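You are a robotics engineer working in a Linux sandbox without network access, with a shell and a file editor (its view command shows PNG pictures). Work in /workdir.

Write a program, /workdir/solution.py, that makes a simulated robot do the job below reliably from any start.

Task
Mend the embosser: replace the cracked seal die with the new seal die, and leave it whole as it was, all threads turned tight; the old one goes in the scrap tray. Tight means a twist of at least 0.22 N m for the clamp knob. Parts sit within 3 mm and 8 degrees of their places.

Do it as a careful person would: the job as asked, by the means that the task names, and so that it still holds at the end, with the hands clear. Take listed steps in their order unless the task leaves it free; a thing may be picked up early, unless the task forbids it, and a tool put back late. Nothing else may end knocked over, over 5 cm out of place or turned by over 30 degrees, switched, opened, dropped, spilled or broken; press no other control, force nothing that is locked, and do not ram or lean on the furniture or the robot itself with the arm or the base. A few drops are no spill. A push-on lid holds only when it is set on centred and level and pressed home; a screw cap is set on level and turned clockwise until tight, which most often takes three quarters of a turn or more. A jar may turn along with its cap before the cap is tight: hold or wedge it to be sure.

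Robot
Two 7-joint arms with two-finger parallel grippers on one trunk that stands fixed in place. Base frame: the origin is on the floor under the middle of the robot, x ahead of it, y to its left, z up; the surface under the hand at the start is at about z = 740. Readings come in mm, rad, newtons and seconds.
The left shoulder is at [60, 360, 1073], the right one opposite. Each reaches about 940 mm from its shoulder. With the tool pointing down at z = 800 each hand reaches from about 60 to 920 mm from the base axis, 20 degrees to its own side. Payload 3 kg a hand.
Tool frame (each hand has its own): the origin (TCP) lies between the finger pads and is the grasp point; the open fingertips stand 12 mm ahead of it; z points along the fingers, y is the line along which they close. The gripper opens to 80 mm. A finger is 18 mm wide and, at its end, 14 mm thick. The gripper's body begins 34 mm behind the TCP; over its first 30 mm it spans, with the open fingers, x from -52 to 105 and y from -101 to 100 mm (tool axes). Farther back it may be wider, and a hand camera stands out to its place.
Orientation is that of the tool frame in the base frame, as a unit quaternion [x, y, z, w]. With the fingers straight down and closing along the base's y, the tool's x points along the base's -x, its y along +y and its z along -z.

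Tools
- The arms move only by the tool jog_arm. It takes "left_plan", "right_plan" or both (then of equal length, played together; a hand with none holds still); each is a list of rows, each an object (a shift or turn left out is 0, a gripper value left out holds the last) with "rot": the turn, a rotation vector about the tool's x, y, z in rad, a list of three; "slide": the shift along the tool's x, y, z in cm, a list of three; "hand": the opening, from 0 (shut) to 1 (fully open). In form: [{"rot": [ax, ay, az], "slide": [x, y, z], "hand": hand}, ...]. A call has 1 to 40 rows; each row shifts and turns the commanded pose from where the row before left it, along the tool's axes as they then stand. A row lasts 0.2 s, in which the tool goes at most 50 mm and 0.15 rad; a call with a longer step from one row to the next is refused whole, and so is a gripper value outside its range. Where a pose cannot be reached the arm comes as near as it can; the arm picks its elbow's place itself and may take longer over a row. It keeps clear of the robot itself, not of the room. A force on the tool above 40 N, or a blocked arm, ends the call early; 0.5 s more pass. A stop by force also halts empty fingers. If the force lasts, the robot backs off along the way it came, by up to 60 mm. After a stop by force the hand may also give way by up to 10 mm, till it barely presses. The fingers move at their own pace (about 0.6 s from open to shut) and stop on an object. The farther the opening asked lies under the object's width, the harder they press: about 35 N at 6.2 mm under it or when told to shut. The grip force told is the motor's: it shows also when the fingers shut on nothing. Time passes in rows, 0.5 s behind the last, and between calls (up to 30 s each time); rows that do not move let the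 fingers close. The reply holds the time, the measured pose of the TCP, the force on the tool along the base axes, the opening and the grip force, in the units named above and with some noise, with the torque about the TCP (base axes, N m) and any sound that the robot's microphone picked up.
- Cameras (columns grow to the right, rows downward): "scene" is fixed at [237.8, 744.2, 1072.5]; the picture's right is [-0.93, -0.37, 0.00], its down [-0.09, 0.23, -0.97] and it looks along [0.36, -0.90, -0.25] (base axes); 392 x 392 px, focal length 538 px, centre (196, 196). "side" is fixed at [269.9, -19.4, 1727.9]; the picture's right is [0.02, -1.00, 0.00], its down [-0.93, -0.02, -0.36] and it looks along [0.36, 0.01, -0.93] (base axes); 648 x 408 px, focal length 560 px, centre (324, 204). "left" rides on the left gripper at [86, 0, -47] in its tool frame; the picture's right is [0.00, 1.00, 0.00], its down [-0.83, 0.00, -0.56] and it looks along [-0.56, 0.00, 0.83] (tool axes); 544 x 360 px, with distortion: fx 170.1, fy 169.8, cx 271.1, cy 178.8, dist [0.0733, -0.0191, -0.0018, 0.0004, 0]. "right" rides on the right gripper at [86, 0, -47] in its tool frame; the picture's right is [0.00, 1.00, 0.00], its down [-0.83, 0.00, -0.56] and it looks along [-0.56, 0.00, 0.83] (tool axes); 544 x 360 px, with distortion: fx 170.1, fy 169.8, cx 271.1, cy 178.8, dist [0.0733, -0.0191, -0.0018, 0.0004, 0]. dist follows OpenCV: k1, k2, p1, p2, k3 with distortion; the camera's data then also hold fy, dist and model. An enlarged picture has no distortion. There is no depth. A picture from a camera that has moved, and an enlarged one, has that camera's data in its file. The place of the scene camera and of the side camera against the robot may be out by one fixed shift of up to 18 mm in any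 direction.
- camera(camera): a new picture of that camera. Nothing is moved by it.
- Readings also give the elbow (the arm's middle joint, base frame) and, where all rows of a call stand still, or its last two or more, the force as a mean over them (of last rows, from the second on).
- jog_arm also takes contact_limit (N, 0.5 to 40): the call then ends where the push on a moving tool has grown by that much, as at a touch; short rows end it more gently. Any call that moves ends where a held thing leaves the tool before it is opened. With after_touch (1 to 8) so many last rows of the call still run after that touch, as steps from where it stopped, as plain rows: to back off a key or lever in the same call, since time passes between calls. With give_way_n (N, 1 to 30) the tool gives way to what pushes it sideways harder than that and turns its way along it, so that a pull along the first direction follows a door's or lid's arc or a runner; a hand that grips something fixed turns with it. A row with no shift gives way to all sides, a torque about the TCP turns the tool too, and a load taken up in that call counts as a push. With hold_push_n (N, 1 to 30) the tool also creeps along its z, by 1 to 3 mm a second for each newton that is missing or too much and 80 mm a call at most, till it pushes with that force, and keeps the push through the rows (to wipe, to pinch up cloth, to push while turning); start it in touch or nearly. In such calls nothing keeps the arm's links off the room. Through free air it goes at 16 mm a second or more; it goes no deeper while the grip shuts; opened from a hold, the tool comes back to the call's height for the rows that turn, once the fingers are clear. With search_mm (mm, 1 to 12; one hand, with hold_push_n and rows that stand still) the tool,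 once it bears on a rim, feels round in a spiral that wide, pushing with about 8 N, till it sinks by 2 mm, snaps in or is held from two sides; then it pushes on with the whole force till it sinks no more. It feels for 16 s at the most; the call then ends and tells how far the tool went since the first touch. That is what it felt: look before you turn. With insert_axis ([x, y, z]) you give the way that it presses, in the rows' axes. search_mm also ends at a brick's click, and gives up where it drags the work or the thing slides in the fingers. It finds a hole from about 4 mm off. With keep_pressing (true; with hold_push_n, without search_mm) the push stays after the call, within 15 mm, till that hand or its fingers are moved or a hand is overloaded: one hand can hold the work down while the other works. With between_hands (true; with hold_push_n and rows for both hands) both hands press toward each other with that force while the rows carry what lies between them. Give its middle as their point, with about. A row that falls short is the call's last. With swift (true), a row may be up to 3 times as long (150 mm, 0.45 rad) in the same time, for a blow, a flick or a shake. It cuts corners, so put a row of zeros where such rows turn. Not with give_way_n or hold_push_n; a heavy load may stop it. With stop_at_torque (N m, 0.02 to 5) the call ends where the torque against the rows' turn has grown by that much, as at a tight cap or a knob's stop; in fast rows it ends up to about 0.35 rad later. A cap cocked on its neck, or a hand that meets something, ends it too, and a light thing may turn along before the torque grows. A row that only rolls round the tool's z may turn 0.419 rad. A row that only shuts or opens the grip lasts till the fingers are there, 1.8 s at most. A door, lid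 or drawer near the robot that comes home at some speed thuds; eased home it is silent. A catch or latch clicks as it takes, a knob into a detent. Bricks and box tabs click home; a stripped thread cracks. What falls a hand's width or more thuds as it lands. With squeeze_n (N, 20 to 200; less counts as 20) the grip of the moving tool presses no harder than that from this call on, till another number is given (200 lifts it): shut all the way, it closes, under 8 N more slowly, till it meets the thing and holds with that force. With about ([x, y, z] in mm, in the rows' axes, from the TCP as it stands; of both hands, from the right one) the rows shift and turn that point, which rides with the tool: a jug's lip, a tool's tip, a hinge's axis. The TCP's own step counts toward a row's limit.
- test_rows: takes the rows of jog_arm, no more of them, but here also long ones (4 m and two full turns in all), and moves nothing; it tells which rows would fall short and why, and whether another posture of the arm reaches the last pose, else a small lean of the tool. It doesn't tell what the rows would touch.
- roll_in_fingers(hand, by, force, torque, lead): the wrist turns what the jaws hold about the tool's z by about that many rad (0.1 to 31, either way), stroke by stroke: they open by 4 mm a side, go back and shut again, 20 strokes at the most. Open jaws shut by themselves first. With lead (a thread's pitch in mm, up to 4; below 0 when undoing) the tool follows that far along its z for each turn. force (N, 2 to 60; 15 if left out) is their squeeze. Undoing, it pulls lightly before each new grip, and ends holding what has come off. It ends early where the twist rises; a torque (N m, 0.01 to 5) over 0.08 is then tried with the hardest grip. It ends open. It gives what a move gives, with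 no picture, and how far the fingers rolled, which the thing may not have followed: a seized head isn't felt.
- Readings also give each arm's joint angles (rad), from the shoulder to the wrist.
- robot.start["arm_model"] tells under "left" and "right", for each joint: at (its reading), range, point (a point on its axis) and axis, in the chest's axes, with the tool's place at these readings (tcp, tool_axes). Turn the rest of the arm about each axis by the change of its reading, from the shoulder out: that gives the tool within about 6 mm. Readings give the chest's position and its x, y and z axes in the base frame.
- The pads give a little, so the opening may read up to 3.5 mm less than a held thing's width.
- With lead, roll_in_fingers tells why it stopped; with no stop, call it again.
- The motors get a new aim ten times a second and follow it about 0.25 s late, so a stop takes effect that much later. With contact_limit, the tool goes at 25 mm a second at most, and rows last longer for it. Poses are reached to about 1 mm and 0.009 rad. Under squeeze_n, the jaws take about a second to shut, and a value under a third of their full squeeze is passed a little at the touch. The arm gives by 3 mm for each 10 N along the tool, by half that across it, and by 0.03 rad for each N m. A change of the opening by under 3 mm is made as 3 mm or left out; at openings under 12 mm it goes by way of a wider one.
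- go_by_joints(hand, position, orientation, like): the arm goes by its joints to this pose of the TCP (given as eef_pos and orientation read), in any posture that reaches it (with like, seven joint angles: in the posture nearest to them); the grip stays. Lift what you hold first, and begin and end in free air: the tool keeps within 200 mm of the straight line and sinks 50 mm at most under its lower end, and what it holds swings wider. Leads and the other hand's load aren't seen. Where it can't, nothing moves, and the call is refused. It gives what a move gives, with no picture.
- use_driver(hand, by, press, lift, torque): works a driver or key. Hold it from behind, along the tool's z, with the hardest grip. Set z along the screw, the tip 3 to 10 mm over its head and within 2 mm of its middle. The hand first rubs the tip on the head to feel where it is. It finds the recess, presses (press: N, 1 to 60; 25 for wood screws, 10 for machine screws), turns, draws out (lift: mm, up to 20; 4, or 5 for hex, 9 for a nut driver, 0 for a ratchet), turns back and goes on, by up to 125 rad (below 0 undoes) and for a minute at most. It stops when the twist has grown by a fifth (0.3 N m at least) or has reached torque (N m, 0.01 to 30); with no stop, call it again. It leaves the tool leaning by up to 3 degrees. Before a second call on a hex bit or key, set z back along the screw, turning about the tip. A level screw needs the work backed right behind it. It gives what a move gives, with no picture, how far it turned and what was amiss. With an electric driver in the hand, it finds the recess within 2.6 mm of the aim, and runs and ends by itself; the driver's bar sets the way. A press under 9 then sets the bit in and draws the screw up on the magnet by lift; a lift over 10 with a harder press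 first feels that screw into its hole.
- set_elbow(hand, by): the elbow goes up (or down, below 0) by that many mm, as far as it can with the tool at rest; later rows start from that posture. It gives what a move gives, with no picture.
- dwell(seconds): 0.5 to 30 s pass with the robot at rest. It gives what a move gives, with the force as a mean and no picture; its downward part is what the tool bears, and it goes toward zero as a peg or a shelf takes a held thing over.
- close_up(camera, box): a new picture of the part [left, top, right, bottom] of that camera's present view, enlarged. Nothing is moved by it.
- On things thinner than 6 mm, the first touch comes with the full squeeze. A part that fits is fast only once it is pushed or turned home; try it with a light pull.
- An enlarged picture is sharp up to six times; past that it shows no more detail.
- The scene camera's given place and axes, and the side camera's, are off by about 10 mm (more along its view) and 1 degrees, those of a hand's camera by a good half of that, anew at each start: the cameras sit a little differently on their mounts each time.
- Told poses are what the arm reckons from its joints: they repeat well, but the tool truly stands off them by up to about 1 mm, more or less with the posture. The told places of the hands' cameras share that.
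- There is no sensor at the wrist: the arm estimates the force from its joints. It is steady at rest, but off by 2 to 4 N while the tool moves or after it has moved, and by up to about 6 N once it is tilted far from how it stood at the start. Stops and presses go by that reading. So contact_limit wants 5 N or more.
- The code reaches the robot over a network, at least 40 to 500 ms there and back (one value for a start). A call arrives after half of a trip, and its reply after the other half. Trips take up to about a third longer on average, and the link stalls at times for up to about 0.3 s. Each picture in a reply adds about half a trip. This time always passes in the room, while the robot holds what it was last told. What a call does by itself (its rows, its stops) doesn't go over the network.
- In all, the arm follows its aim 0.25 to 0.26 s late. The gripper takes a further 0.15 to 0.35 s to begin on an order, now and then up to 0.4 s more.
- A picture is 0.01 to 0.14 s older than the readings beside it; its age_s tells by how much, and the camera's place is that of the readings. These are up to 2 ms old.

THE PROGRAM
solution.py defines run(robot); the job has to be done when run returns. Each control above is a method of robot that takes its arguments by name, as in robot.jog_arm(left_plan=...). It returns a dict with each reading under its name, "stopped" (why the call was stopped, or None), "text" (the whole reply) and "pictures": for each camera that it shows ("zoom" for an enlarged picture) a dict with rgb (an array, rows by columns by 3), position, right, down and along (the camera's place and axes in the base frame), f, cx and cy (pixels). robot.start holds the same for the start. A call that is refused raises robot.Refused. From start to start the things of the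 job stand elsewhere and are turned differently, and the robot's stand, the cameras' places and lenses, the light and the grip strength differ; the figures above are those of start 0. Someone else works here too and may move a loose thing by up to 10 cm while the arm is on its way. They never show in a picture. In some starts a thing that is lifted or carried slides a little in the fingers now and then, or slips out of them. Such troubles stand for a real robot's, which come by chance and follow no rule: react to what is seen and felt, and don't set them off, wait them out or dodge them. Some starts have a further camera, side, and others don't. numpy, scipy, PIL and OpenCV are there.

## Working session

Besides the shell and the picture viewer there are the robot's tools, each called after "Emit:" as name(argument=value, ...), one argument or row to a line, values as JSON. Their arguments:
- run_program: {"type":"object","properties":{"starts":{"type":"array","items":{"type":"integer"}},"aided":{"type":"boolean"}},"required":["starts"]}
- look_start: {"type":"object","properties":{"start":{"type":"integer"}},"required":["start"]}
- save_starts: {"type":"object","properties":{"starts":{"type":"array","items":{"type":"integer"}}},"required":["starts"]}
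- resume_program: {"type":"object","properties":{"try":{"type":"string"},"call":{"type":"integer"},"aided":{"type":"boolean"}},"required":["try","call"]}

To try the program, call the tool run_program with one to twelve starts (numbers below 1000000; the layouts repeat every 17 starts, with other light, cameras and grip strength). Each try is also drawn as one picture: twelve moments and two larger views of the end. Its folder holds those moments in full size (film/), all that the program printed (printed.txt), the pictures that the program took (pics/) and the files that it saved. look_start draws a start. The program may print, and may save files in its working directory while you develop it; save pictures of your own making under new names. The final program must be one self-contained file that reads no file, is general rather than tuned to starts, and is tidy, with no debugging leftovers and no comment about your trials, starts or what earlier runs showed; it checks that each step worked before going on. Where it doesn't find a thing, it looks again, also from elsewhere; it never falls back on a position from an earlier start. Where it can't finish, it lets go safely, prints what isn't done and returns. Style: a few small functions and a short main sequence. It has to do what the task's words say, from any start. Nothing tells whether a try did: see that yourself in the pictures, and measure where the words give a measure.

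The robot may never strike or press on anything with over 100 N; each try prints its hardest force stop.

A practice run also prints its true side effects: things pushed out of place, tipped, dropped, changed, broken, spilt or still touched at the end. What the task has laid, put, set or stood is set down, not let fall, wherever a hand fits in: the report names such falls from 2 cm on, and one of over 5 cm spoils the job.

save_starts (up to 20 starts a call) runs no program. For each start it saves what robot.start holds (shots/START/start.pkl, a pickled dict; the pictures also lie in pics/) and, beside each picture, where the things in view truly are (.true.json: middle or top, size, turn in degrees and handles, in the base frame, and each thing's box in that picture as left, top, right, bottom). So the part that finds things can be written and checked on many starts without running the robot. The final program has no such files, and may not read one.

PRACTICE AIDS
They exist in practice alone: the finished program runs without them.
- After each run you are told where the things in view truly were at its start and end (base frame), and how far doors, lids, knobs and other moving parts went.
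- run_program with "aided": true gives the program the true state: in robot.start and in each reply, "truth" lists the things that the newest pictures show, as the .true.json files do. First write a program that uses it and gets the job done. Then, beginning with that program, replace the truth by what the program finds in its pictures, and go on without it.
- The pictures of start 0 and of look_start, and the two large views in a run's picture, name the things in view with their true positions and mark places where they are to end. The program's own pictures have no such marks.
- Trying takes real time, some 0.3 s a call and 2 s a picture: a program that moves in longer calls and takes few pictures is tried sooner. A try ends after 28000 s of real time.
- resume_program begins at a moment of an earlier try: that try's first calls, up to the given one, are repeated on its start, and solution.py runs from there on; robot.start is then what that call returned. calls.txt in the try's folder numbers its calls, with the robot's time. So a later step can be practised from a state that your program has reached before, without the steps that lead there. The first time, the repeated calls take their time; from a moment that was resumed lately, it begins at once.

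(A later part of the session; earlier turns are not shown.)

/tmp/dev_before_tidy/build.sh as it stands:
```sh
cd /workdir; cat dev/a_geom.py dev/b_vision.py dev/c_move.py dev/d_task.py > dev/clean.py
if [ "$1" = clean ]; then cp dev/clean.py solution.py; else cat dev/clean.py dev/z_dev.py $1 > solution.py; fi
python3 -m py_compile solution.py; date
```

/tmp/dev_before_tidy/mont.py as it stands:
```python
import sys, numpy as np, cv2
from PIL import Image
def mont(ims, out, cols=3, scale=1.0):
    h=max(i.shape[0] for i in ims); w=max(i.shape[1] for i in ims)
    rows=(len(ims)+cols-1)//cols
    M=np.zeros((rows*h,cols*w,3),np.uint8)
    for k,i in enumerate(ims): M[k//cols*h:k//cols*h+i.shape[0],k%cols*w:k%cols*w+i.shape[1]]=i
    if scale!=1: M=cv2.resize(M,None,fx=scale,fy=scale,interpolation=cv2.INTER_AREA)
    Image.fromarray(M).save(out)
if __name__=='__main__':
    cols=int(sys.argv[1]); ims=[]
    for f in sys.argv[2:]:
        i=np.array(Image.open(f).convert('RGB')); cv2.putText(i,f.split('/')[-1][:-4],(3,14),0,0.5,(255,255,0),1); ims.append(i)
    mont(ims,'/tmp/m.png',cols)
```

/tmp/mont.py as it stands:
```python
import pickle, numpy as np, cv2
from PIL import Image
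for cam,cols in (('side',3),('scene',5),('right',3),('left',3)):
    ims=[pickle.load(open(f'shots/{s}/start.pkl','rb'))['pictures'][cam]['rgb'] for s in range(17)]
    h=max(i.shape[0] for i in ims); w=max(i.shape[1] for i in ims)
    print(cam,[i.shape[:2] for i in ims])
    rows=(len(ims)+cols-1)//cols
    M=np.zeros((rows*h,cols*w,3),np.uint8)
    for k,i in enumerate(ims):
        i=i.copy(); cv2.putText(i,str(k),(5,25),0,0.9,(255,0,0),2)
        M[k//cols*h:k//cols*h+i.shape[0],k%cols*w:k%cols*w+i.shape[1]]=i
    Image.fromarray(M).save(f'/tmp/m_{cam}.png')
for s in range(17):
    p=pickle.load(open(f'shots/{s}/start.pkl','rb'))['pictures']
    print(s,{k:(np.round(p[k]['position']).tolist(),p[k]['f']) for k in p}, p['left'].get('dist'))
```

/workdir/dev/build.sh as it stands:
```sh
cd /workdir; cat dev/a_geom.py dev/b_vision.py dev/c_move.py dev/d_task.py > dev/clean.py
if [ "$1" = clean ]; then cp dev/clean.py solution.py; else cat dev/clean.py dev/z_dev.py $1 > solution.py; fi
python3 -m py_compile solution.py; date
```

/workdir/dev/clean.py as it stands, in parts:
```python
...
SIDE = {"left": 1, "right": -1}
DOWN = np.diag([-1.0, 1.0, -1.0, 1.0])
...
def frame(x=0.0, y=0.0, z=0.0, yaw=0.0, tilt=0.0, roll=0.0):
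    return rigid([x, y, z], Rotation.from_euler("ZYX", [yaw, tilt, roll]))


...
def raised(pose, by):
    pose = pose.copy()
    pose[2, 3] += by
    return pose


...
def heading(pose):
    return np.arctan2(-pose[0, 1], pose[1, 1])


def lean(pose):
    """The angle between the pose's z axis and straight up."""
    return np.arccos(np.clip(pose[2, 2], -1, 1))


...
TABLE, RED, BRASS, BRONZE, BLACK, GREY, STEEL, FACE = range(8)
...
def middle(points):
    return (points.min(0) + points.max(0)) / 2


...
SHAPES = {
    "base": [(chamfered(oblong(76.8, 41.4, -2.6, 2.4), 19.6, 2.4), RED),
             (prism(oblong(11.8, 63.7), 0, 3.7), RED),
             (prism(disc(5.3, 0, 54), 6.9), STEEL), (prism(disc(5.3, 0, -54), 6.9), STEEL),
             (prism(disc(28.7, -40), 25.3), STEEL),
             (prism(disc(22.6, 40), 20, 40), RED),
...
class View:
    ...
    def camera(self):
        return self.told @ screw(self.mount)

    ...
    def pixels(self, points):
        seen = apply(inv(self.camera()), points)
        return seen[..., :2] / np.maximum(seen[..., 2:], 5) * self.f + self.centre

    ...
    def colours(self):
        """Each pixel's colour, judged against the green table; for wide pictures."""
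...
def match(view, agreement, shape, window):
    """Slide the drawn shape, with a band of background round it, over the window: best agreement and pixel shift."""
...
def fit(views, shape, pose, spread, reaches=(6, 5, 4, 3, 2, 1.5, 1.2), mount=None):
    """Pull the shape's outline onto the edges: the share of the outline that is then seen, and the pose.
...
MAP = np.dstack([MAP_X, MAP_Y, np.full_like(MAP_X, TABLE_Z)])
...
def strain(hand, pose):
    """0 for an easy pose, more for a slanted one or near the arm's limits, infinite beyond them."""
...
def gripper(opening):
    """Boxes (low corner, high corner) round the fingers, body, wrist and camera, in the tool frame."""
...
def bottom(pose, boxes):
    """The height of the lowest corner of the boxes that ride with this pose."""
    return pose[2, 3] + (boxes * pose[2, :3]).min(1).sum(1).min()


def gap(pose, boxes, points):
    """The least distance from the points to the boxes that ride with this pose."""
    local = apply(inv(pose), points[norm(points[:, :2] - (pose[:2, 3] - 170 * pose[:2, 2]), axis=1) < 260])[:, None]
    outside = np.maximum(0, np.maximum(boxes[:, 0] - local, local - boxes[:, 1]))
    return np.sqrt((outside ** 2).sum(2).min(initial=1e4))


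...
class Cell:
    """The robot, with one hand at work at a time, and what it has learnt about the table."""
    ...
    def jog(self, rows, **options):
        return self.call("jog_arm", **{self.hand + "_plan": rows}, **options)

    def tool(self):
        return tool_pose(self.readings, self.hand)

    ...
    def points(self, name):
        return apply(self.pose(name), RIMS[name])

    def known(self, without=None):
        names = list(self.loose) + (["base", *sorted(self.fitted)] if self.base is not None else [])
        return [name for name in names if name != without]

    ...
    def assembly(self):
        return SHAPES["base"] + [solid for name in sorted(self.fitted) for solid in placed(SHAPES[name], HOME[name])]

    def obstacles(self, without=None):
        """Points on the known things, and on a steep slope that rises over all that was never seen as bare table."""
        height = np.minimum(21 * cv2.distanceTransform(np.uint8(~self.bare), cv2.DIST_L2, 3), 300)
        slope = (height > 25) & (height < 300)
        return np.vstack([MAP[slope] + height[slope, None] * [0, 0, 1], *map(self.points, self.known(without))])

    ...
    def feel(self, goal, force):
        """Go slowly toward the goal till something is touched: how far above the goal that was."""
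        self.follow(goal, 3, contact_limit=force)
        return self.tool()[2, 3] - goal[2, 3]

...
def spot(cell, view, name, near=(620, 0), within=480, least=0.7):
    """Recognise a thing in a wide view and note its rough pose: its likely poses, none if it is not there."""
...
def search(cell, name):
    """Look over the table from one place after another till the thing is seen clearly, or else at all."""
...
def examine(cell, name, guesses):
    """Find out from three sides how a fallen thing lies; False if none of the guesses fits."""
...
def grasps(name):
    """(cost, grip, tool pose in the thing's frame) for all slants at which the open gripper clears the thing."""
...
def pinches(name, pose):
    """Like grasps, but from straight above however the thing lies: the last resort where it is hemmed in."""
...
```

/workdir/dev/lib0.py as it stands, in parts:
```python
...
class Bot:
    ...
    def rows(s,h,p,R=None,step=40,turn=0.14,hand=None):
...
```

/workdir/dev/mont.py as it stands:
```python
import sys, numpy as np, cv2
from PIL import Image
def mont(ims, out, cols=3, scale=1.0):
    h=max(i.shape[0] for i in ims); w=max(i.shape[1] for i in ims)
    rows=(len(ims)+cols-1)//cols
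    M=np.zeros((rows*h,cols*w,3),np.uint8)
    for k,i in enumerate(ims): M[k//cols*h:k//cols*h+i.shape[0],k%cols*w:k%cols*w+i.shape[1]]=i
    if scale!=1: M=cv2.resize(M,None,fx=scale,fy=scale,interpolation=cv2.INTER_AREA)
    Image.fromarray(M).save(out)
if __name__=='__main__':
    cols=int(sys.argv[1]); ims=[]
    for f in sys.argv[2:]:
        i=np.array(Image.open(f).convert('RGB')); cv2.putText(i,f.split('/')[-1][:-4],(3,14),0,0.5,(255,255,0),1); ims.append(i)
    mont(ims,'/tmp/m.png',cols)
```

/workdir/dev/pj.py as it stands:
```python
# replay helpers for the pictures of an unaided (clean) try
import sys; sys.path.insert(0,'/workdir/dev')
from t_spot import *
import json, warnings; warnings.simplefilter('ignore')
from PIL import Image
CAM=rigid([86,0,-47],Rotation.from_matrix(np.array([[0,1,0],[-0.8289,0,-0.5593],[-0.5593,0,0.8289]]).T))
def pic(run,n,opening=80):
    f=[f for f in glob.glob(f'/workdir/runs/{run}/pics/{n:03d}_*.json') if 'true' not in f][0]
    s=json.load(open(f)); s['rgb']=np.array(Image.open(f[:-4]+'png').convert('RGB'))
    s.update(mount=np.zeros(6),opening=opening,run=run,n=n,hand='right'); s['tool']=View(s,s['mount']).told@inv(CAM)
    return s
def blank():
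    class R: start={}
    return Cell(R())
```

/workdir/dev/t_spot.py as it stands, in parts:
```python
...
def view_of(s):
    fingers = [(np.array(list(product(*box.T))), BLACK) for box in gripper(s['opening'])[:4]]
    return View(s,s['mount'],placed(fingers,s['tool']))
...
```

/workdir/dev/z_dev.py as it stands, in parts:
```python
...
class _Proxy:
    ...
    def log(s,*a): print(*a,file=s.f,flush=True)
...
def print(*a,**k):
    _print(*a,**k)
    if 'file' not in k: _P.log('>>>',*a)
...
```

View /tmp/ends48.png

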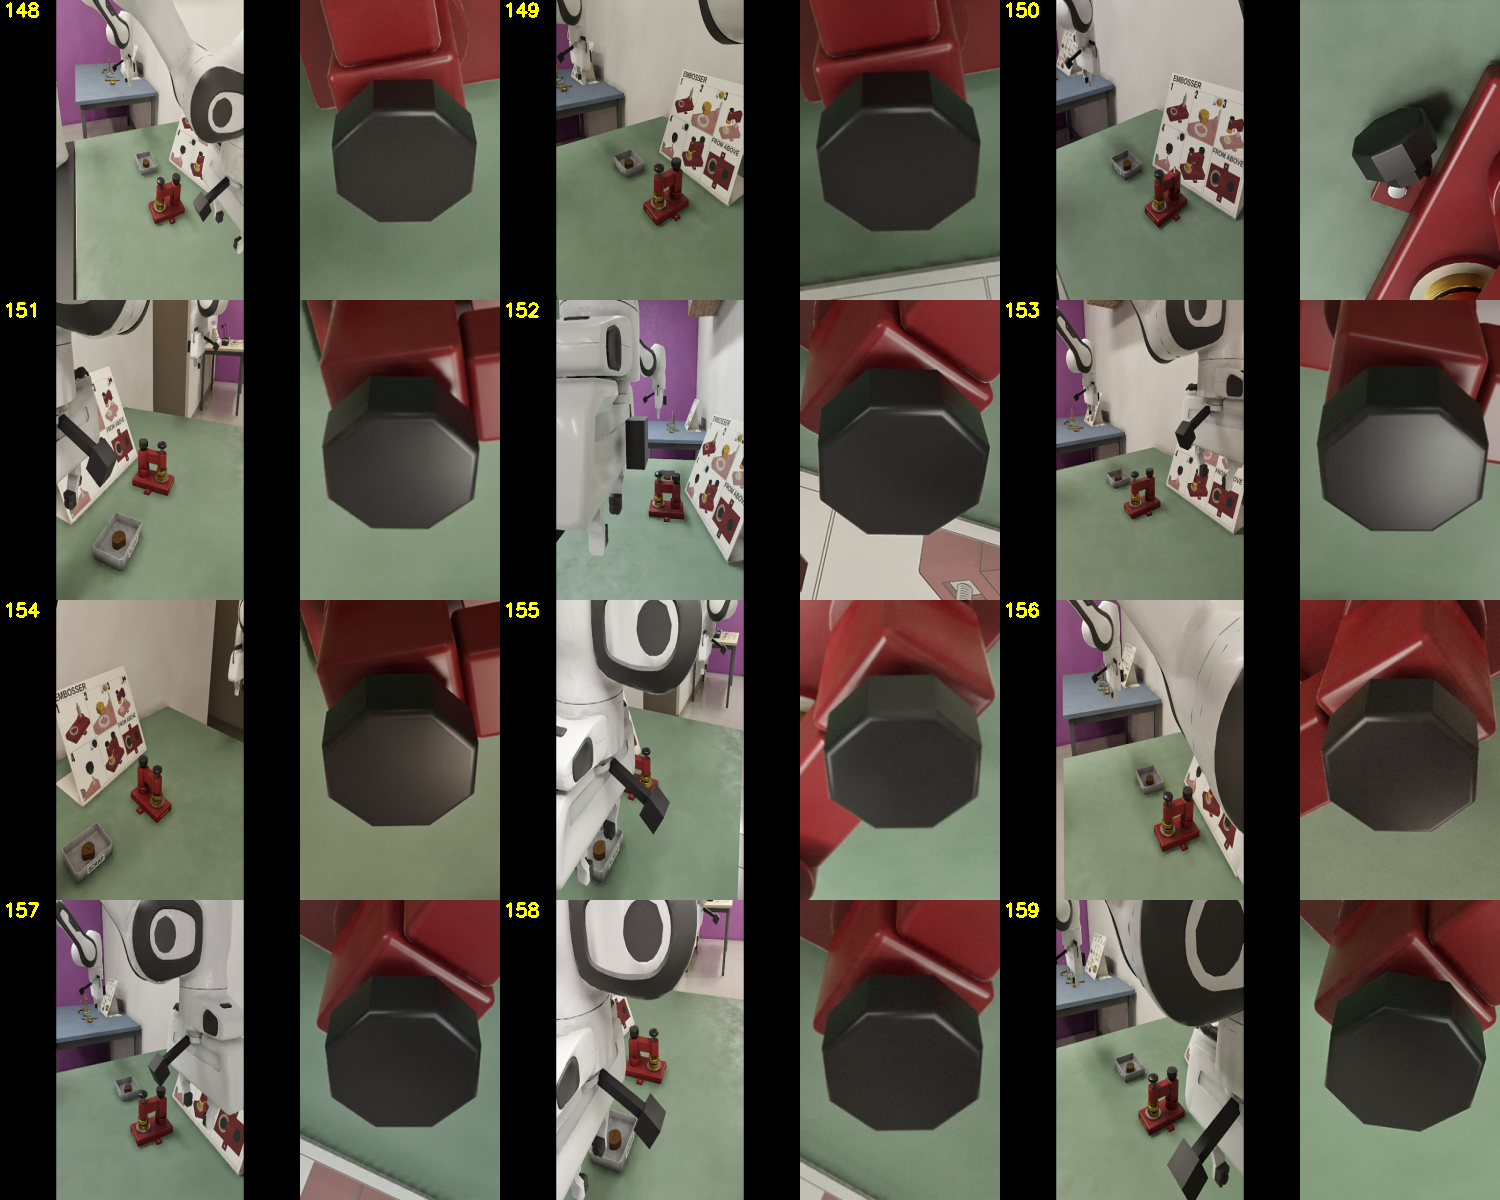

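```bash
cd /workdir && cat > dev/t_150.py <<'E'
from pj import *
def calib(R,ns,guess):
    cal=[pic(R,n) for n in ns]; M=np.zeros(6)
    for s in cal: s['mount']=M
    c=blank()
    seen,base=fit([view_of(s) for s in cal],c.assembly(),guess,[8,8,0.01,1e-4,1e-4,0.1],(30,27,24,20,16,14,12,10,8,6,4,2,1.5,1.5),M)
    print('cal',round(seen,2),np.round(base[:3,3],1),np.round(M,4)); return M,base
def zooms(R): return sorted(int(f.split('/')[-1].split('_')[0]) for f in glob.glob(f'/workdir/runs/{R}/pics/*zoom.png'))
def bare(c,R,M,upto):
    for f in sorted(glob.glob(f'/workdir/runs/{R}/pics/*_right.png')+glob.glob(f'/workdir/runs/{R}/pics/*_left.png')):
        n=int(f.split('/')[-1].split('_')[0])
        if 0<n<=upto:
            s=pic(R,n); s['mount']=M if 'right' in f else np.zeros(6); view=view_of(s)
            table = cv2.erode(np.uint8(view.colours() == TABLE), np.ones((3, 3)), borderValue=0)
            table[int(0.8 * len(table)):] = 0
            c.bare |= cv2.remap(table, np.float32(view.pixels(MAP)), None, cv2.INTER_NEAREST) > 0
    for n in c.known():
        c.bare |= (abs(MAP - middle(c.points(n))) < np.ptp(c.points(n), axis=0) / 2 + 25)[..., :2].all(2)
if __name__=='__main__':
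    R='048_start150'; M,base=calib(R,zooms(R)[:4],frame(630,0,740))
    c=blank(); c.hand='right'; c.base=base; c.fitted={'new die','head'}; c.loose={'knob':frame(655,64,740),'tray':frame(625,280,740)}; c.fallen={'knob'}
    bare(c,R,M,158)
    def P(n,R=R,M=M,op=46):
        s=pic(R,n,op); s['mount']=M; return s
    g=spot(c,view_of(P(158)),'knob',(660,60),400); it=iter((161,163,165))
    def look(points,screen):
        v=view_of(P(next(it))); v.screen+=list(screen); return v
    c.look=look; c.tool=lambda:P(158)['tool']; c.wound=lambda:0; C.visit=lambda *a:None
    print(examine(c,'knob',g)); p=c.loose['knob']; print(np.round(p,2),middle(c.points('knob')),c.points('knob')[:,2].min())
    pickle.dump((M,base,p,c.bare),open('/tmp/M150.pkl','wb'))
    pts=c.obstacles(without='knob'); floor=c.points('knob')[:,2].min(); rows=[]
    for cost,grip,grasp in grasps('knob')+pinches('knob',p):
        T=p@grasp; boxes=gripper(grip.width+10)
        if T[2,2]>-0.55 or bottom(T,boxes)<floor+1: continue
        q=pts[pts[:,2]>bottom(T,boxes)+2]
        rows.append((cost,round(grip.width),round(np.degrees(heading(T))),round(180-np.degrees(lean(T))),round(T[2,3]),[round(gap(T,b[None],q)) for b in boxes],round(gap(T,gripper(grip.width-6)[:4],q)),[round(strain(h,T),1) for h in SIDE]))
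    for r in sorted(rows,key=lambda r:-min(r[5])-0.01*sum(x>2 for x in r[5]))[:16]: print(str(r).replace('np.float64',''))
    R='048_start149'; M,base=calib(R,zooms(R)[:4],frame(680,-50,740)); ims=[]
    for n in (205,242):
        s=P(n,R,M,35); v=view_of(s); e=s['tool']@inv(frame(0,0,16)@frame(z=2)@DOWN)
        for z in (0,-3.5,3.5,-7,-10.5):
            sc,f=fit([v],SHAPES['knob'],raised(e,z),[2,2,2,.015,.015,.1]); print(n,z,round(sc,2),np.round((f-e)[:3,3],1),round(np.degrees(lean(f)),1))
E
cd dev && python3 t_150.py; cd ..; A=runs/048_start150/pics; B=runs/048_start149/pics; python3 dev/mont.py 3 $A/161_zoom.png $A/163_zoom.png $A/165_zoom.png $B/205_zoom.png $B/221_zoom.png $B/242_zoom.png
```

```text
cal 0.81 [ 6.297e+02 -3.000e-01  7.400e+02] [ 2.0293e+00 -1.1099e+00 -9.8431e+00  8.0000e-03  4.2000e-03 -2.8000e-03]
True
[[ 0.0000e+00 -7.6000e-01  6.4000e-01  6.4754e+02]
 [ 1.0000e-02  6.4000e-01  7.6000e-01  5.4340e+01]
 [-1.0000e+00  1.0000e-02  1.0000e-02  7.5690e+02]
 [ 0.0000e+00  0.0000e+00  0.0000e+00  1.0000e+00]] [657.08569398  64.97420892 757.05448807] 739.715611957858
(0, 35, -130, 22, 760, [15, 0, 31, 7, 21, 16, 7, 18, 3], 0, [(2.3), inf])
(0, 35, -130, 14, 760, [32, 0, 37, 8, 16, 7, 12, 28, 27], 0, [(1.5), inf])
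(2, 35, -130, 22, 767, [33, 0, 43, 15, 22, 19, 7, 19, 4], 2, [(2.3), inf])
(2, 35, -130, 14, 767, [32, 0, 41, 15, 16, 10, 12, 31, 30], 1, [(1.5), inf])
(100, 38, 75, 0, 757, [5, 20, 7, 21, 19, 8, 0, 22, 51], 7, [(1.3), (0.0)])
(100, 36, 90, 0, 757, [14, 14, 15, 15, 23, 17, 0, 10, 61], 14, [inf, (0.0)])
(100, 38, -105, 0, 757, [20, 5, 21, 7, 19, 8, 0, 22, 51], 7, [(0.0), inf])
(100, 36, -90, 0, 757, [14, 14, 15, 15, 23, 17, 0, 10, 61], 14, [(0.0), inf])
(0, 35, 50, 14, 760, [0, 32, 8, 37, 16, 7, 0, 28, 27], 0, [(2.2), (4.5)])
(0, 35, 50, 22, 760, [0, 15, 7, 31, 21, 16, 0, 18, 3], 0, [(3.4), inf])
(0, 35, 50, 29, 760, [0, 16, 7, 33, 17, 12, 6, 9, 0], 0, [(4.6), inf])
(0, 35, -130, 7, 760, [32, 0, 35, 8, 9, 0, 7, 31, 53], 0, [(0.7), (2.8)])
(2, 35, 50, 14, 767, [0, 32, 15, 41, 16, 10, 0, 31, 30], 1, [(2.2), (4.6)])
(2, 35, 50, 22, 767, [0, 33, 15, 43, 22, 19, 0, 19, 4], 2, [(3.4), inf])
(2, 35, 50, 29, 766, [0, 33, 14, 45, 17, 12, 10, 9, 0], 3, [(4.6), inf])
(2, 35, -130, 7, 767, [32, 0, 39, 13, 7, 1, 7, 38, 57], 0, [(0.7), (2.8)])
cal 0.85 [679.7 -50.4 740. ] [-4.8050e+00  1.9680e-01  4.8755e+00 -1.9000e-03 -4.1000e-03 -1.4100e-02]
205 0 0.95 [-0.3  0.8 -1.3] 0.5
205 -3.5 0.95 [-0.1  0.6 -1.4] 0.6
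205 3.5 0.95 [-0.5  1.1 -1.1] 0.4
205 -7 0.94 [ 0.   0.5 -1.5] 0.7
205 -10.5 0.94 [ 0.1  0.3 -1.6] 0.9
242 0 1.0 [-0.  -0.6 -2.5] 0.7
242 -3.5 0.99 [-0.2 -0.4 -2.6] 0.8
242 3.5 1.0 [ 0.2 -0.8 -2.3] 0.7
242 -7 0.99 [-0.4 -0.2 -2.7] 0.9
242 -10.5 0.99 [-0.6 -0.  -2.9] 1.0
```

View /tmp/m.png

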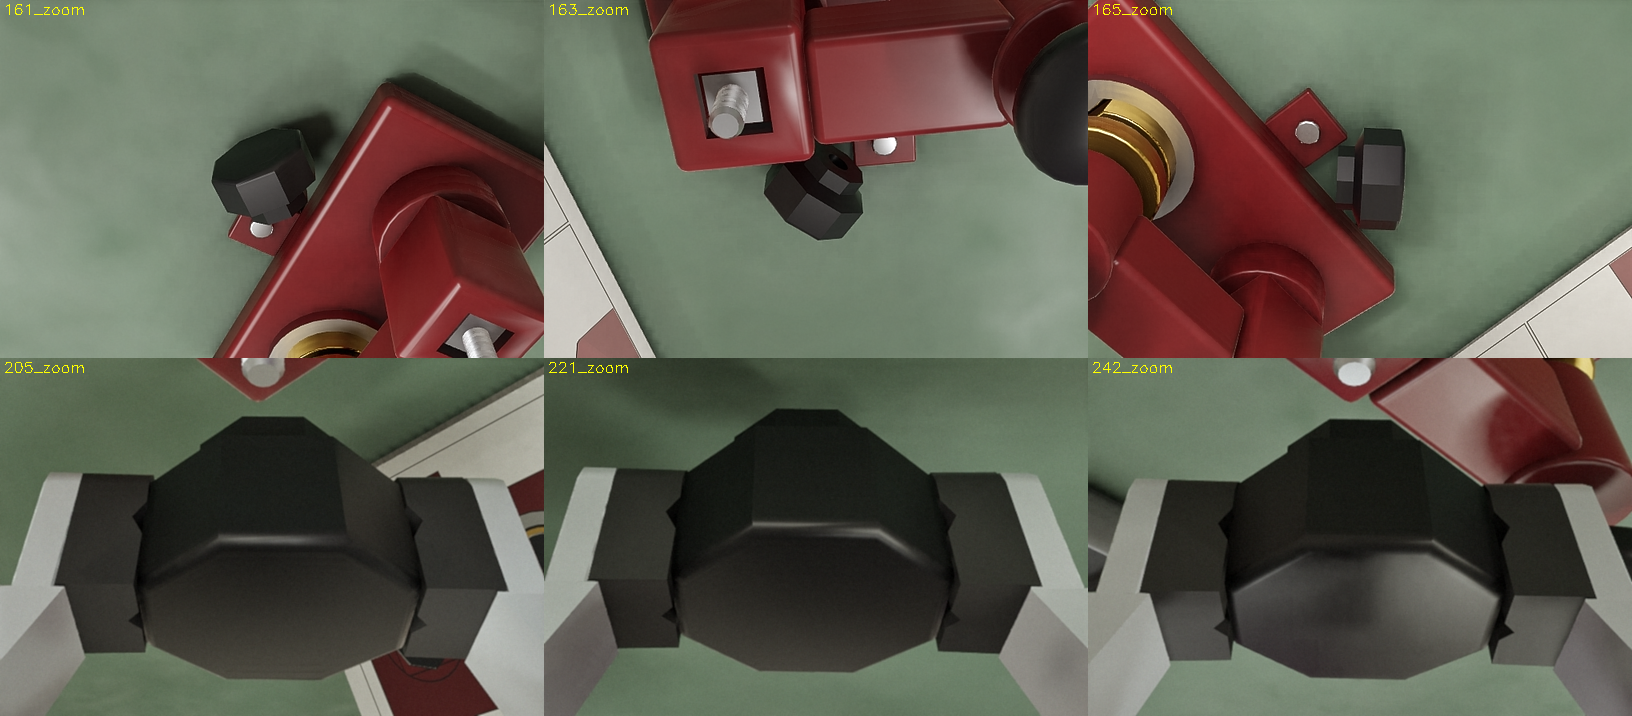

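```bash
cd /workdir && python3 - <<'E'
import re,glob,numpy as np
rows=[]
for f in sorted(glob.glob('/workdir/runs/03[2-9]*/log.txt')+glob.glob('/workdir/runs/04*/log.txt')):
    L=open(f).read().split('\n')
    for i,l in enumerate(L):
        m=re.match(r'\s+FIT knob at \[\s*(\S+)\s+(\S+)\s+([\d.]+)\s*\].*ERR \[(.*?)\]',l)
        if not m or float(m[3])<850: continue
        def z(l):
            k=re.search(r'\[([-\d.]+), ([-\d.]+), ([-\d.]+)\] yaw',l); return float(k[3]) if k else None
        prev=[z(x) for x in L[i-5:i] if z(x)][-1]
        goal=prev-(float(m[3])-837)
        seq=[]
        for x in L[i+2:i+12]:
            if 'contact_limit' in x: seq.append('f%.1f'%(z(x)-goal))
            elif 'search' in x: seq.append('S%.1f'%(z(x)-goal))
            else: break
        if seq: rows.append((f.split('/')[3],' '.join(m[4].split()),seq))
first=np.array([float(r[2][0][1:]) for r in rows]); print(len(rows),np.sort(first))
for r in rows:
    if len(r[2])>1: print(r)
E
cat > dev/y_149.py <<'E'

# ---- practice only: repeats the lowering of the knob with readings
def _test(robot):
    cell=Cell(robot); cell.hand='right'; goal=raised(cell.tool(),-13)
    _P.log('goal',goal[:3,3])
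    for _ in range(4):
        h=cell.feel(raised(cell.tool(), goal[2, 3] - 3 - cell.tool()[2, 3]), 5)
        robot.camera(camera='right'); _P.log('above',h-3,_P.truth.get('clamp knob'))
        if h<5.5: break
        cell.jog([{}] * 5, hold_push_n=5, search_mm=3)
E
bash dev/build.sh dev/y_149.py
```

```text
41 [-0.8 -0.4 -0.2 -0.2 -0.2 -0.2 -0.1 -0.1 -0.1 -0.1 -0.   0.   0.1  0.1
  0.1  0.2  0.2  0.3  0.4  0.4  0.5  0.5  0.5  0.6  0.7  0.8  0.8  1.
  5.4  5.6  5.7  5.8  6.1  6.2  6.3  6.8  6.9  7.   7.2 10.2 10.6]
('032_start16', '1.7 -0.2 0.8', ['f7.2', 'S0.4', 'f0.4'])
('032_start32', '-0. 0.4 0.2', ['f5.6', 'S0.3', 'f0.3'])
('032_start36', '-2.2 2.2 3.3', ['f10.2', 'S4.1', 'f4.1', 'S4.1', 'f4.0', 'S3.9', 'f3.9', 'S4.3'])
('032_start37', '-0.9 -1.9 0.1', ['f6.9', 'S0.4', 'f0.4'])
('035_start44', '-0.1 -0.2 -0.5', ['f5.7', 'S-0.4', 'f-0.4'])
('035_start64', '-0.5 -0.3 0.1', ['f6.2', 'S0.5', 'f0.5'])
('038_start40', '-4. 2.4 3.5', ['f10.6', 'S4.2', 'f4.2', 'S4.2', 'f4.2', 'S4.0', 'f4.0', 'S4.0'])
('038_start40', '2.1 -0.2 -0.1', ['f6.8', 'S0.6', 'f0.6'])
('038_start45', '-0.2 -0.3 -0.7', ['f5.4', 'S0.2', 'f0.1'])
('038_start49', '0.3 -0.9 -0.5', ['f6.3', 'S0.4', 'f0.4'])
('038_start51', '-2.1 0.1 0.7', ['f7.0', 'S1.2', 'f1.2'])
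('038_start55', '-0.4 -0.3 0.', ['f5.8', 'S-0.4', 'f-0.4'])
('040_start72', '0.2 -0.1 -0.7', ['f6.1', 'S-0.5', 'f-0.5'])
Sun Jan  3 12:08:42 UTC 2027
```

Emit:
resume_program(
  try="048_start149",
  call=185,
  aided=true,
)

```text
start 149: the program ran to its end; ended at 487 s after 12 calls; force stops 0; side effects: em knob is still touched; picture: runs/049_start149/film.png
truly, at the start (base frame, mm): seal die middle [722.0, -228.0, 748.0], turned 6.0 degrees; embosser head middle [680.0, -50.0, 806.0], turned -90.0 degrees; clamp knob middle [720.0, -50.0, 842.0], turned -90.0 degrees; cracked seal die middle [642.0, -50.0, 768.0], turned -90.0 degrees; scrap tray top [675.0, 230.0, 744.0], turned -90.0 degrees; scrap tray middle [675.0, 230.0, 754.0], turned -90.0 degrees; embosser plunger middle [640.0, -50.0, 815.0], slid to -0.0 (shut 0.0, open 4.0)
truly, at the end (base frame, mm): seal die middle [643.0, -50.0, 768.0], turned -89.0 degrees; embosser head middle [680.0, -50.0, 806.0], turned -90.0 degrees; clamp knob middle [720.0, -50.0, 849.0], turned -66.0 degrees; cracked seal die middle [674.0, 229.0, 752.0], turned 119.0 degrees; scrap tray top [675.0, 230.0, 744.0], turned -90.0 degrees; embosser plunger middle [640.0, -50.0, 814.0], slid to -0.0 (shut 0.0, open 4.0); leaflet middle [967.0, 34.0, 873.0], turned -89.0 degrees; scrap tray middle [675.0, 230.0, 754.0], turned -90.0 degrees
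truly, parts that move: embosser plunger slides from 0 (shut) to 4 (open) mm: -0 at the start, -0 to -0 on the way, -0 at the end
```

```bash
cd /workdir && cut -c1-420 runs/049_start149/log.txt
```

```text
goal [718.4 -50.7 855.1]
1 jog_ t461 r 6 {'contact_limit': 5} [719.5, -50.0, 859.6] yaw -44 F [1.1, 0.4, 1.6] Mz 0.17 op 34.8 39.0 q 0.6 0.8 -0.2 1.1 n row 5 (right hand): the force on the tool changed by as much as was asked 
2 camera right < <module> _run_code
above 4.5 {'name': 'clamp knob', 'centre': [720.0, -50.0, 849.0], 'size': [38.0, 38.0, 24.0], 'yaw': -66.0, 'tilt': 0, 'foot_top_z': [837.0, 861.0], 'n': 2}
3 jog_ t472 r 5 {'hold_push_n': 5, 'search_mm': 3} [719.5, -50.0, 859.5] yaw -44 F [1.2, 0.5, 0.9] Mz 0.1 op 34.8 38.7 q 0.6 0.8 -0.2 1.1 d in row 5 (right hand): it sank and bears again, or is held from two sides ['the right tool went since the first touch: [0.0, 0.0, -0.1]']
4 jog_ t473 r 3 {'contact_limit': 5} [719.5, -49.9, 859.5] yaw -44 F [0.6, 0.3, 1.1] Mz 0.09 op 34.8 38.5 q 0.6 0.8 -0.2 1.1 n row 3 (right hand): the force on the tool changed by as much as was asked 
5 camera right < <module> _run_code
above 4.399999999999977 {'name': 'clamp knob', 'centre': [720.0, -50.0, 849.0], 'size': [38.0, 38.0, 24.0], 'yaw': -66.0, 'tilt': 0, 'foot_top_z': [837.0, 861.0], 'n': 5}
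6 jog_ t476 r 5 {'hold_push_n': 5, 'search_mm': 3} [719.5, -50.0, 859.5] yaw -43 F [1.0, 0.4, 1.3] Mz 0.07 op 34.8 38.7 q 0.6 0.8 -0.2 1.1 d in row 5 (right hand): it sank and bears again, or is held from two sides ['the right tool went since the first touch: [0.0, 0.0, 0.0]']
7 jog_ t478 r 3 {'contact_limit': 5} [719.5, -50.0, 859.5] yaw -44 F [1.0, 0.3, 1.0] Mz 0.08 op 34.8 38.6 q 0.6 0.8 -0.2 1.1 n row 3 (right hand): the force on the tool changed by as much as was asked 
8 camera right < <module> _run_code
above 4.399999999999977 {'name': 'clamp knob', 'centre': [720.0, -50.0, 849.0], 'size': [38.0, 38.0, 24.0], 'yaw': -66.0, 'tilt': 0, 'foot_top_z': [837.0, 861.0], 'n': 8}
9 jog_ t482 r 5 {'hold_push_n': 5, 'search_mm': 3} [719.5, -49.9, 859.5] yaw -44 F [0.1, 0.4, 1.3] Mz 0.12 op 34.8 39.2 q 0.6 0.8 -0.2 1.1 d in row 5 (right hand): it sank and bears again, or is held from two sides ['the right tool went since the first touch: [0.0, 0.0, 0.0]']
10 jog_ t483 r 3 {'contact_limit': 5} [719.5, -50.0, 859.5] yaw -44 F [0.9, 0.6, 0.5] Mz 0.12 op 34.8 38.5 q 0.6 0.8 -0.2 1.1 n row 3 (right hand): the force on the tool changed by as much as was asked 
11 camera right < <module> _run_code
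above 4.399999999999977 {'name': 'clamp knob', 'centre': [720.0, -50.0, 849.0], 'size': [38.0, 38.0, 24.0], 'yaw': -66.0, 'tilt': 0, 'foot_top_z': [837.0, 861.0], 'n': 11}
12 jog_ t487 r 5 {'hold_push_n': 5, 'search_mm': 3} [719.5, -49.9, 859.5] yaw -44 F [-0.5, -0.3, 0.9] Mz 0.16 op 34.8 39.2 q 0.6 0.8 -0.2 1.1 d in row 5 (right hand): it sank and bears again, or is held from two sides ['the right tool went since the first touch: [0.0, 0.0, 0.0]']
```

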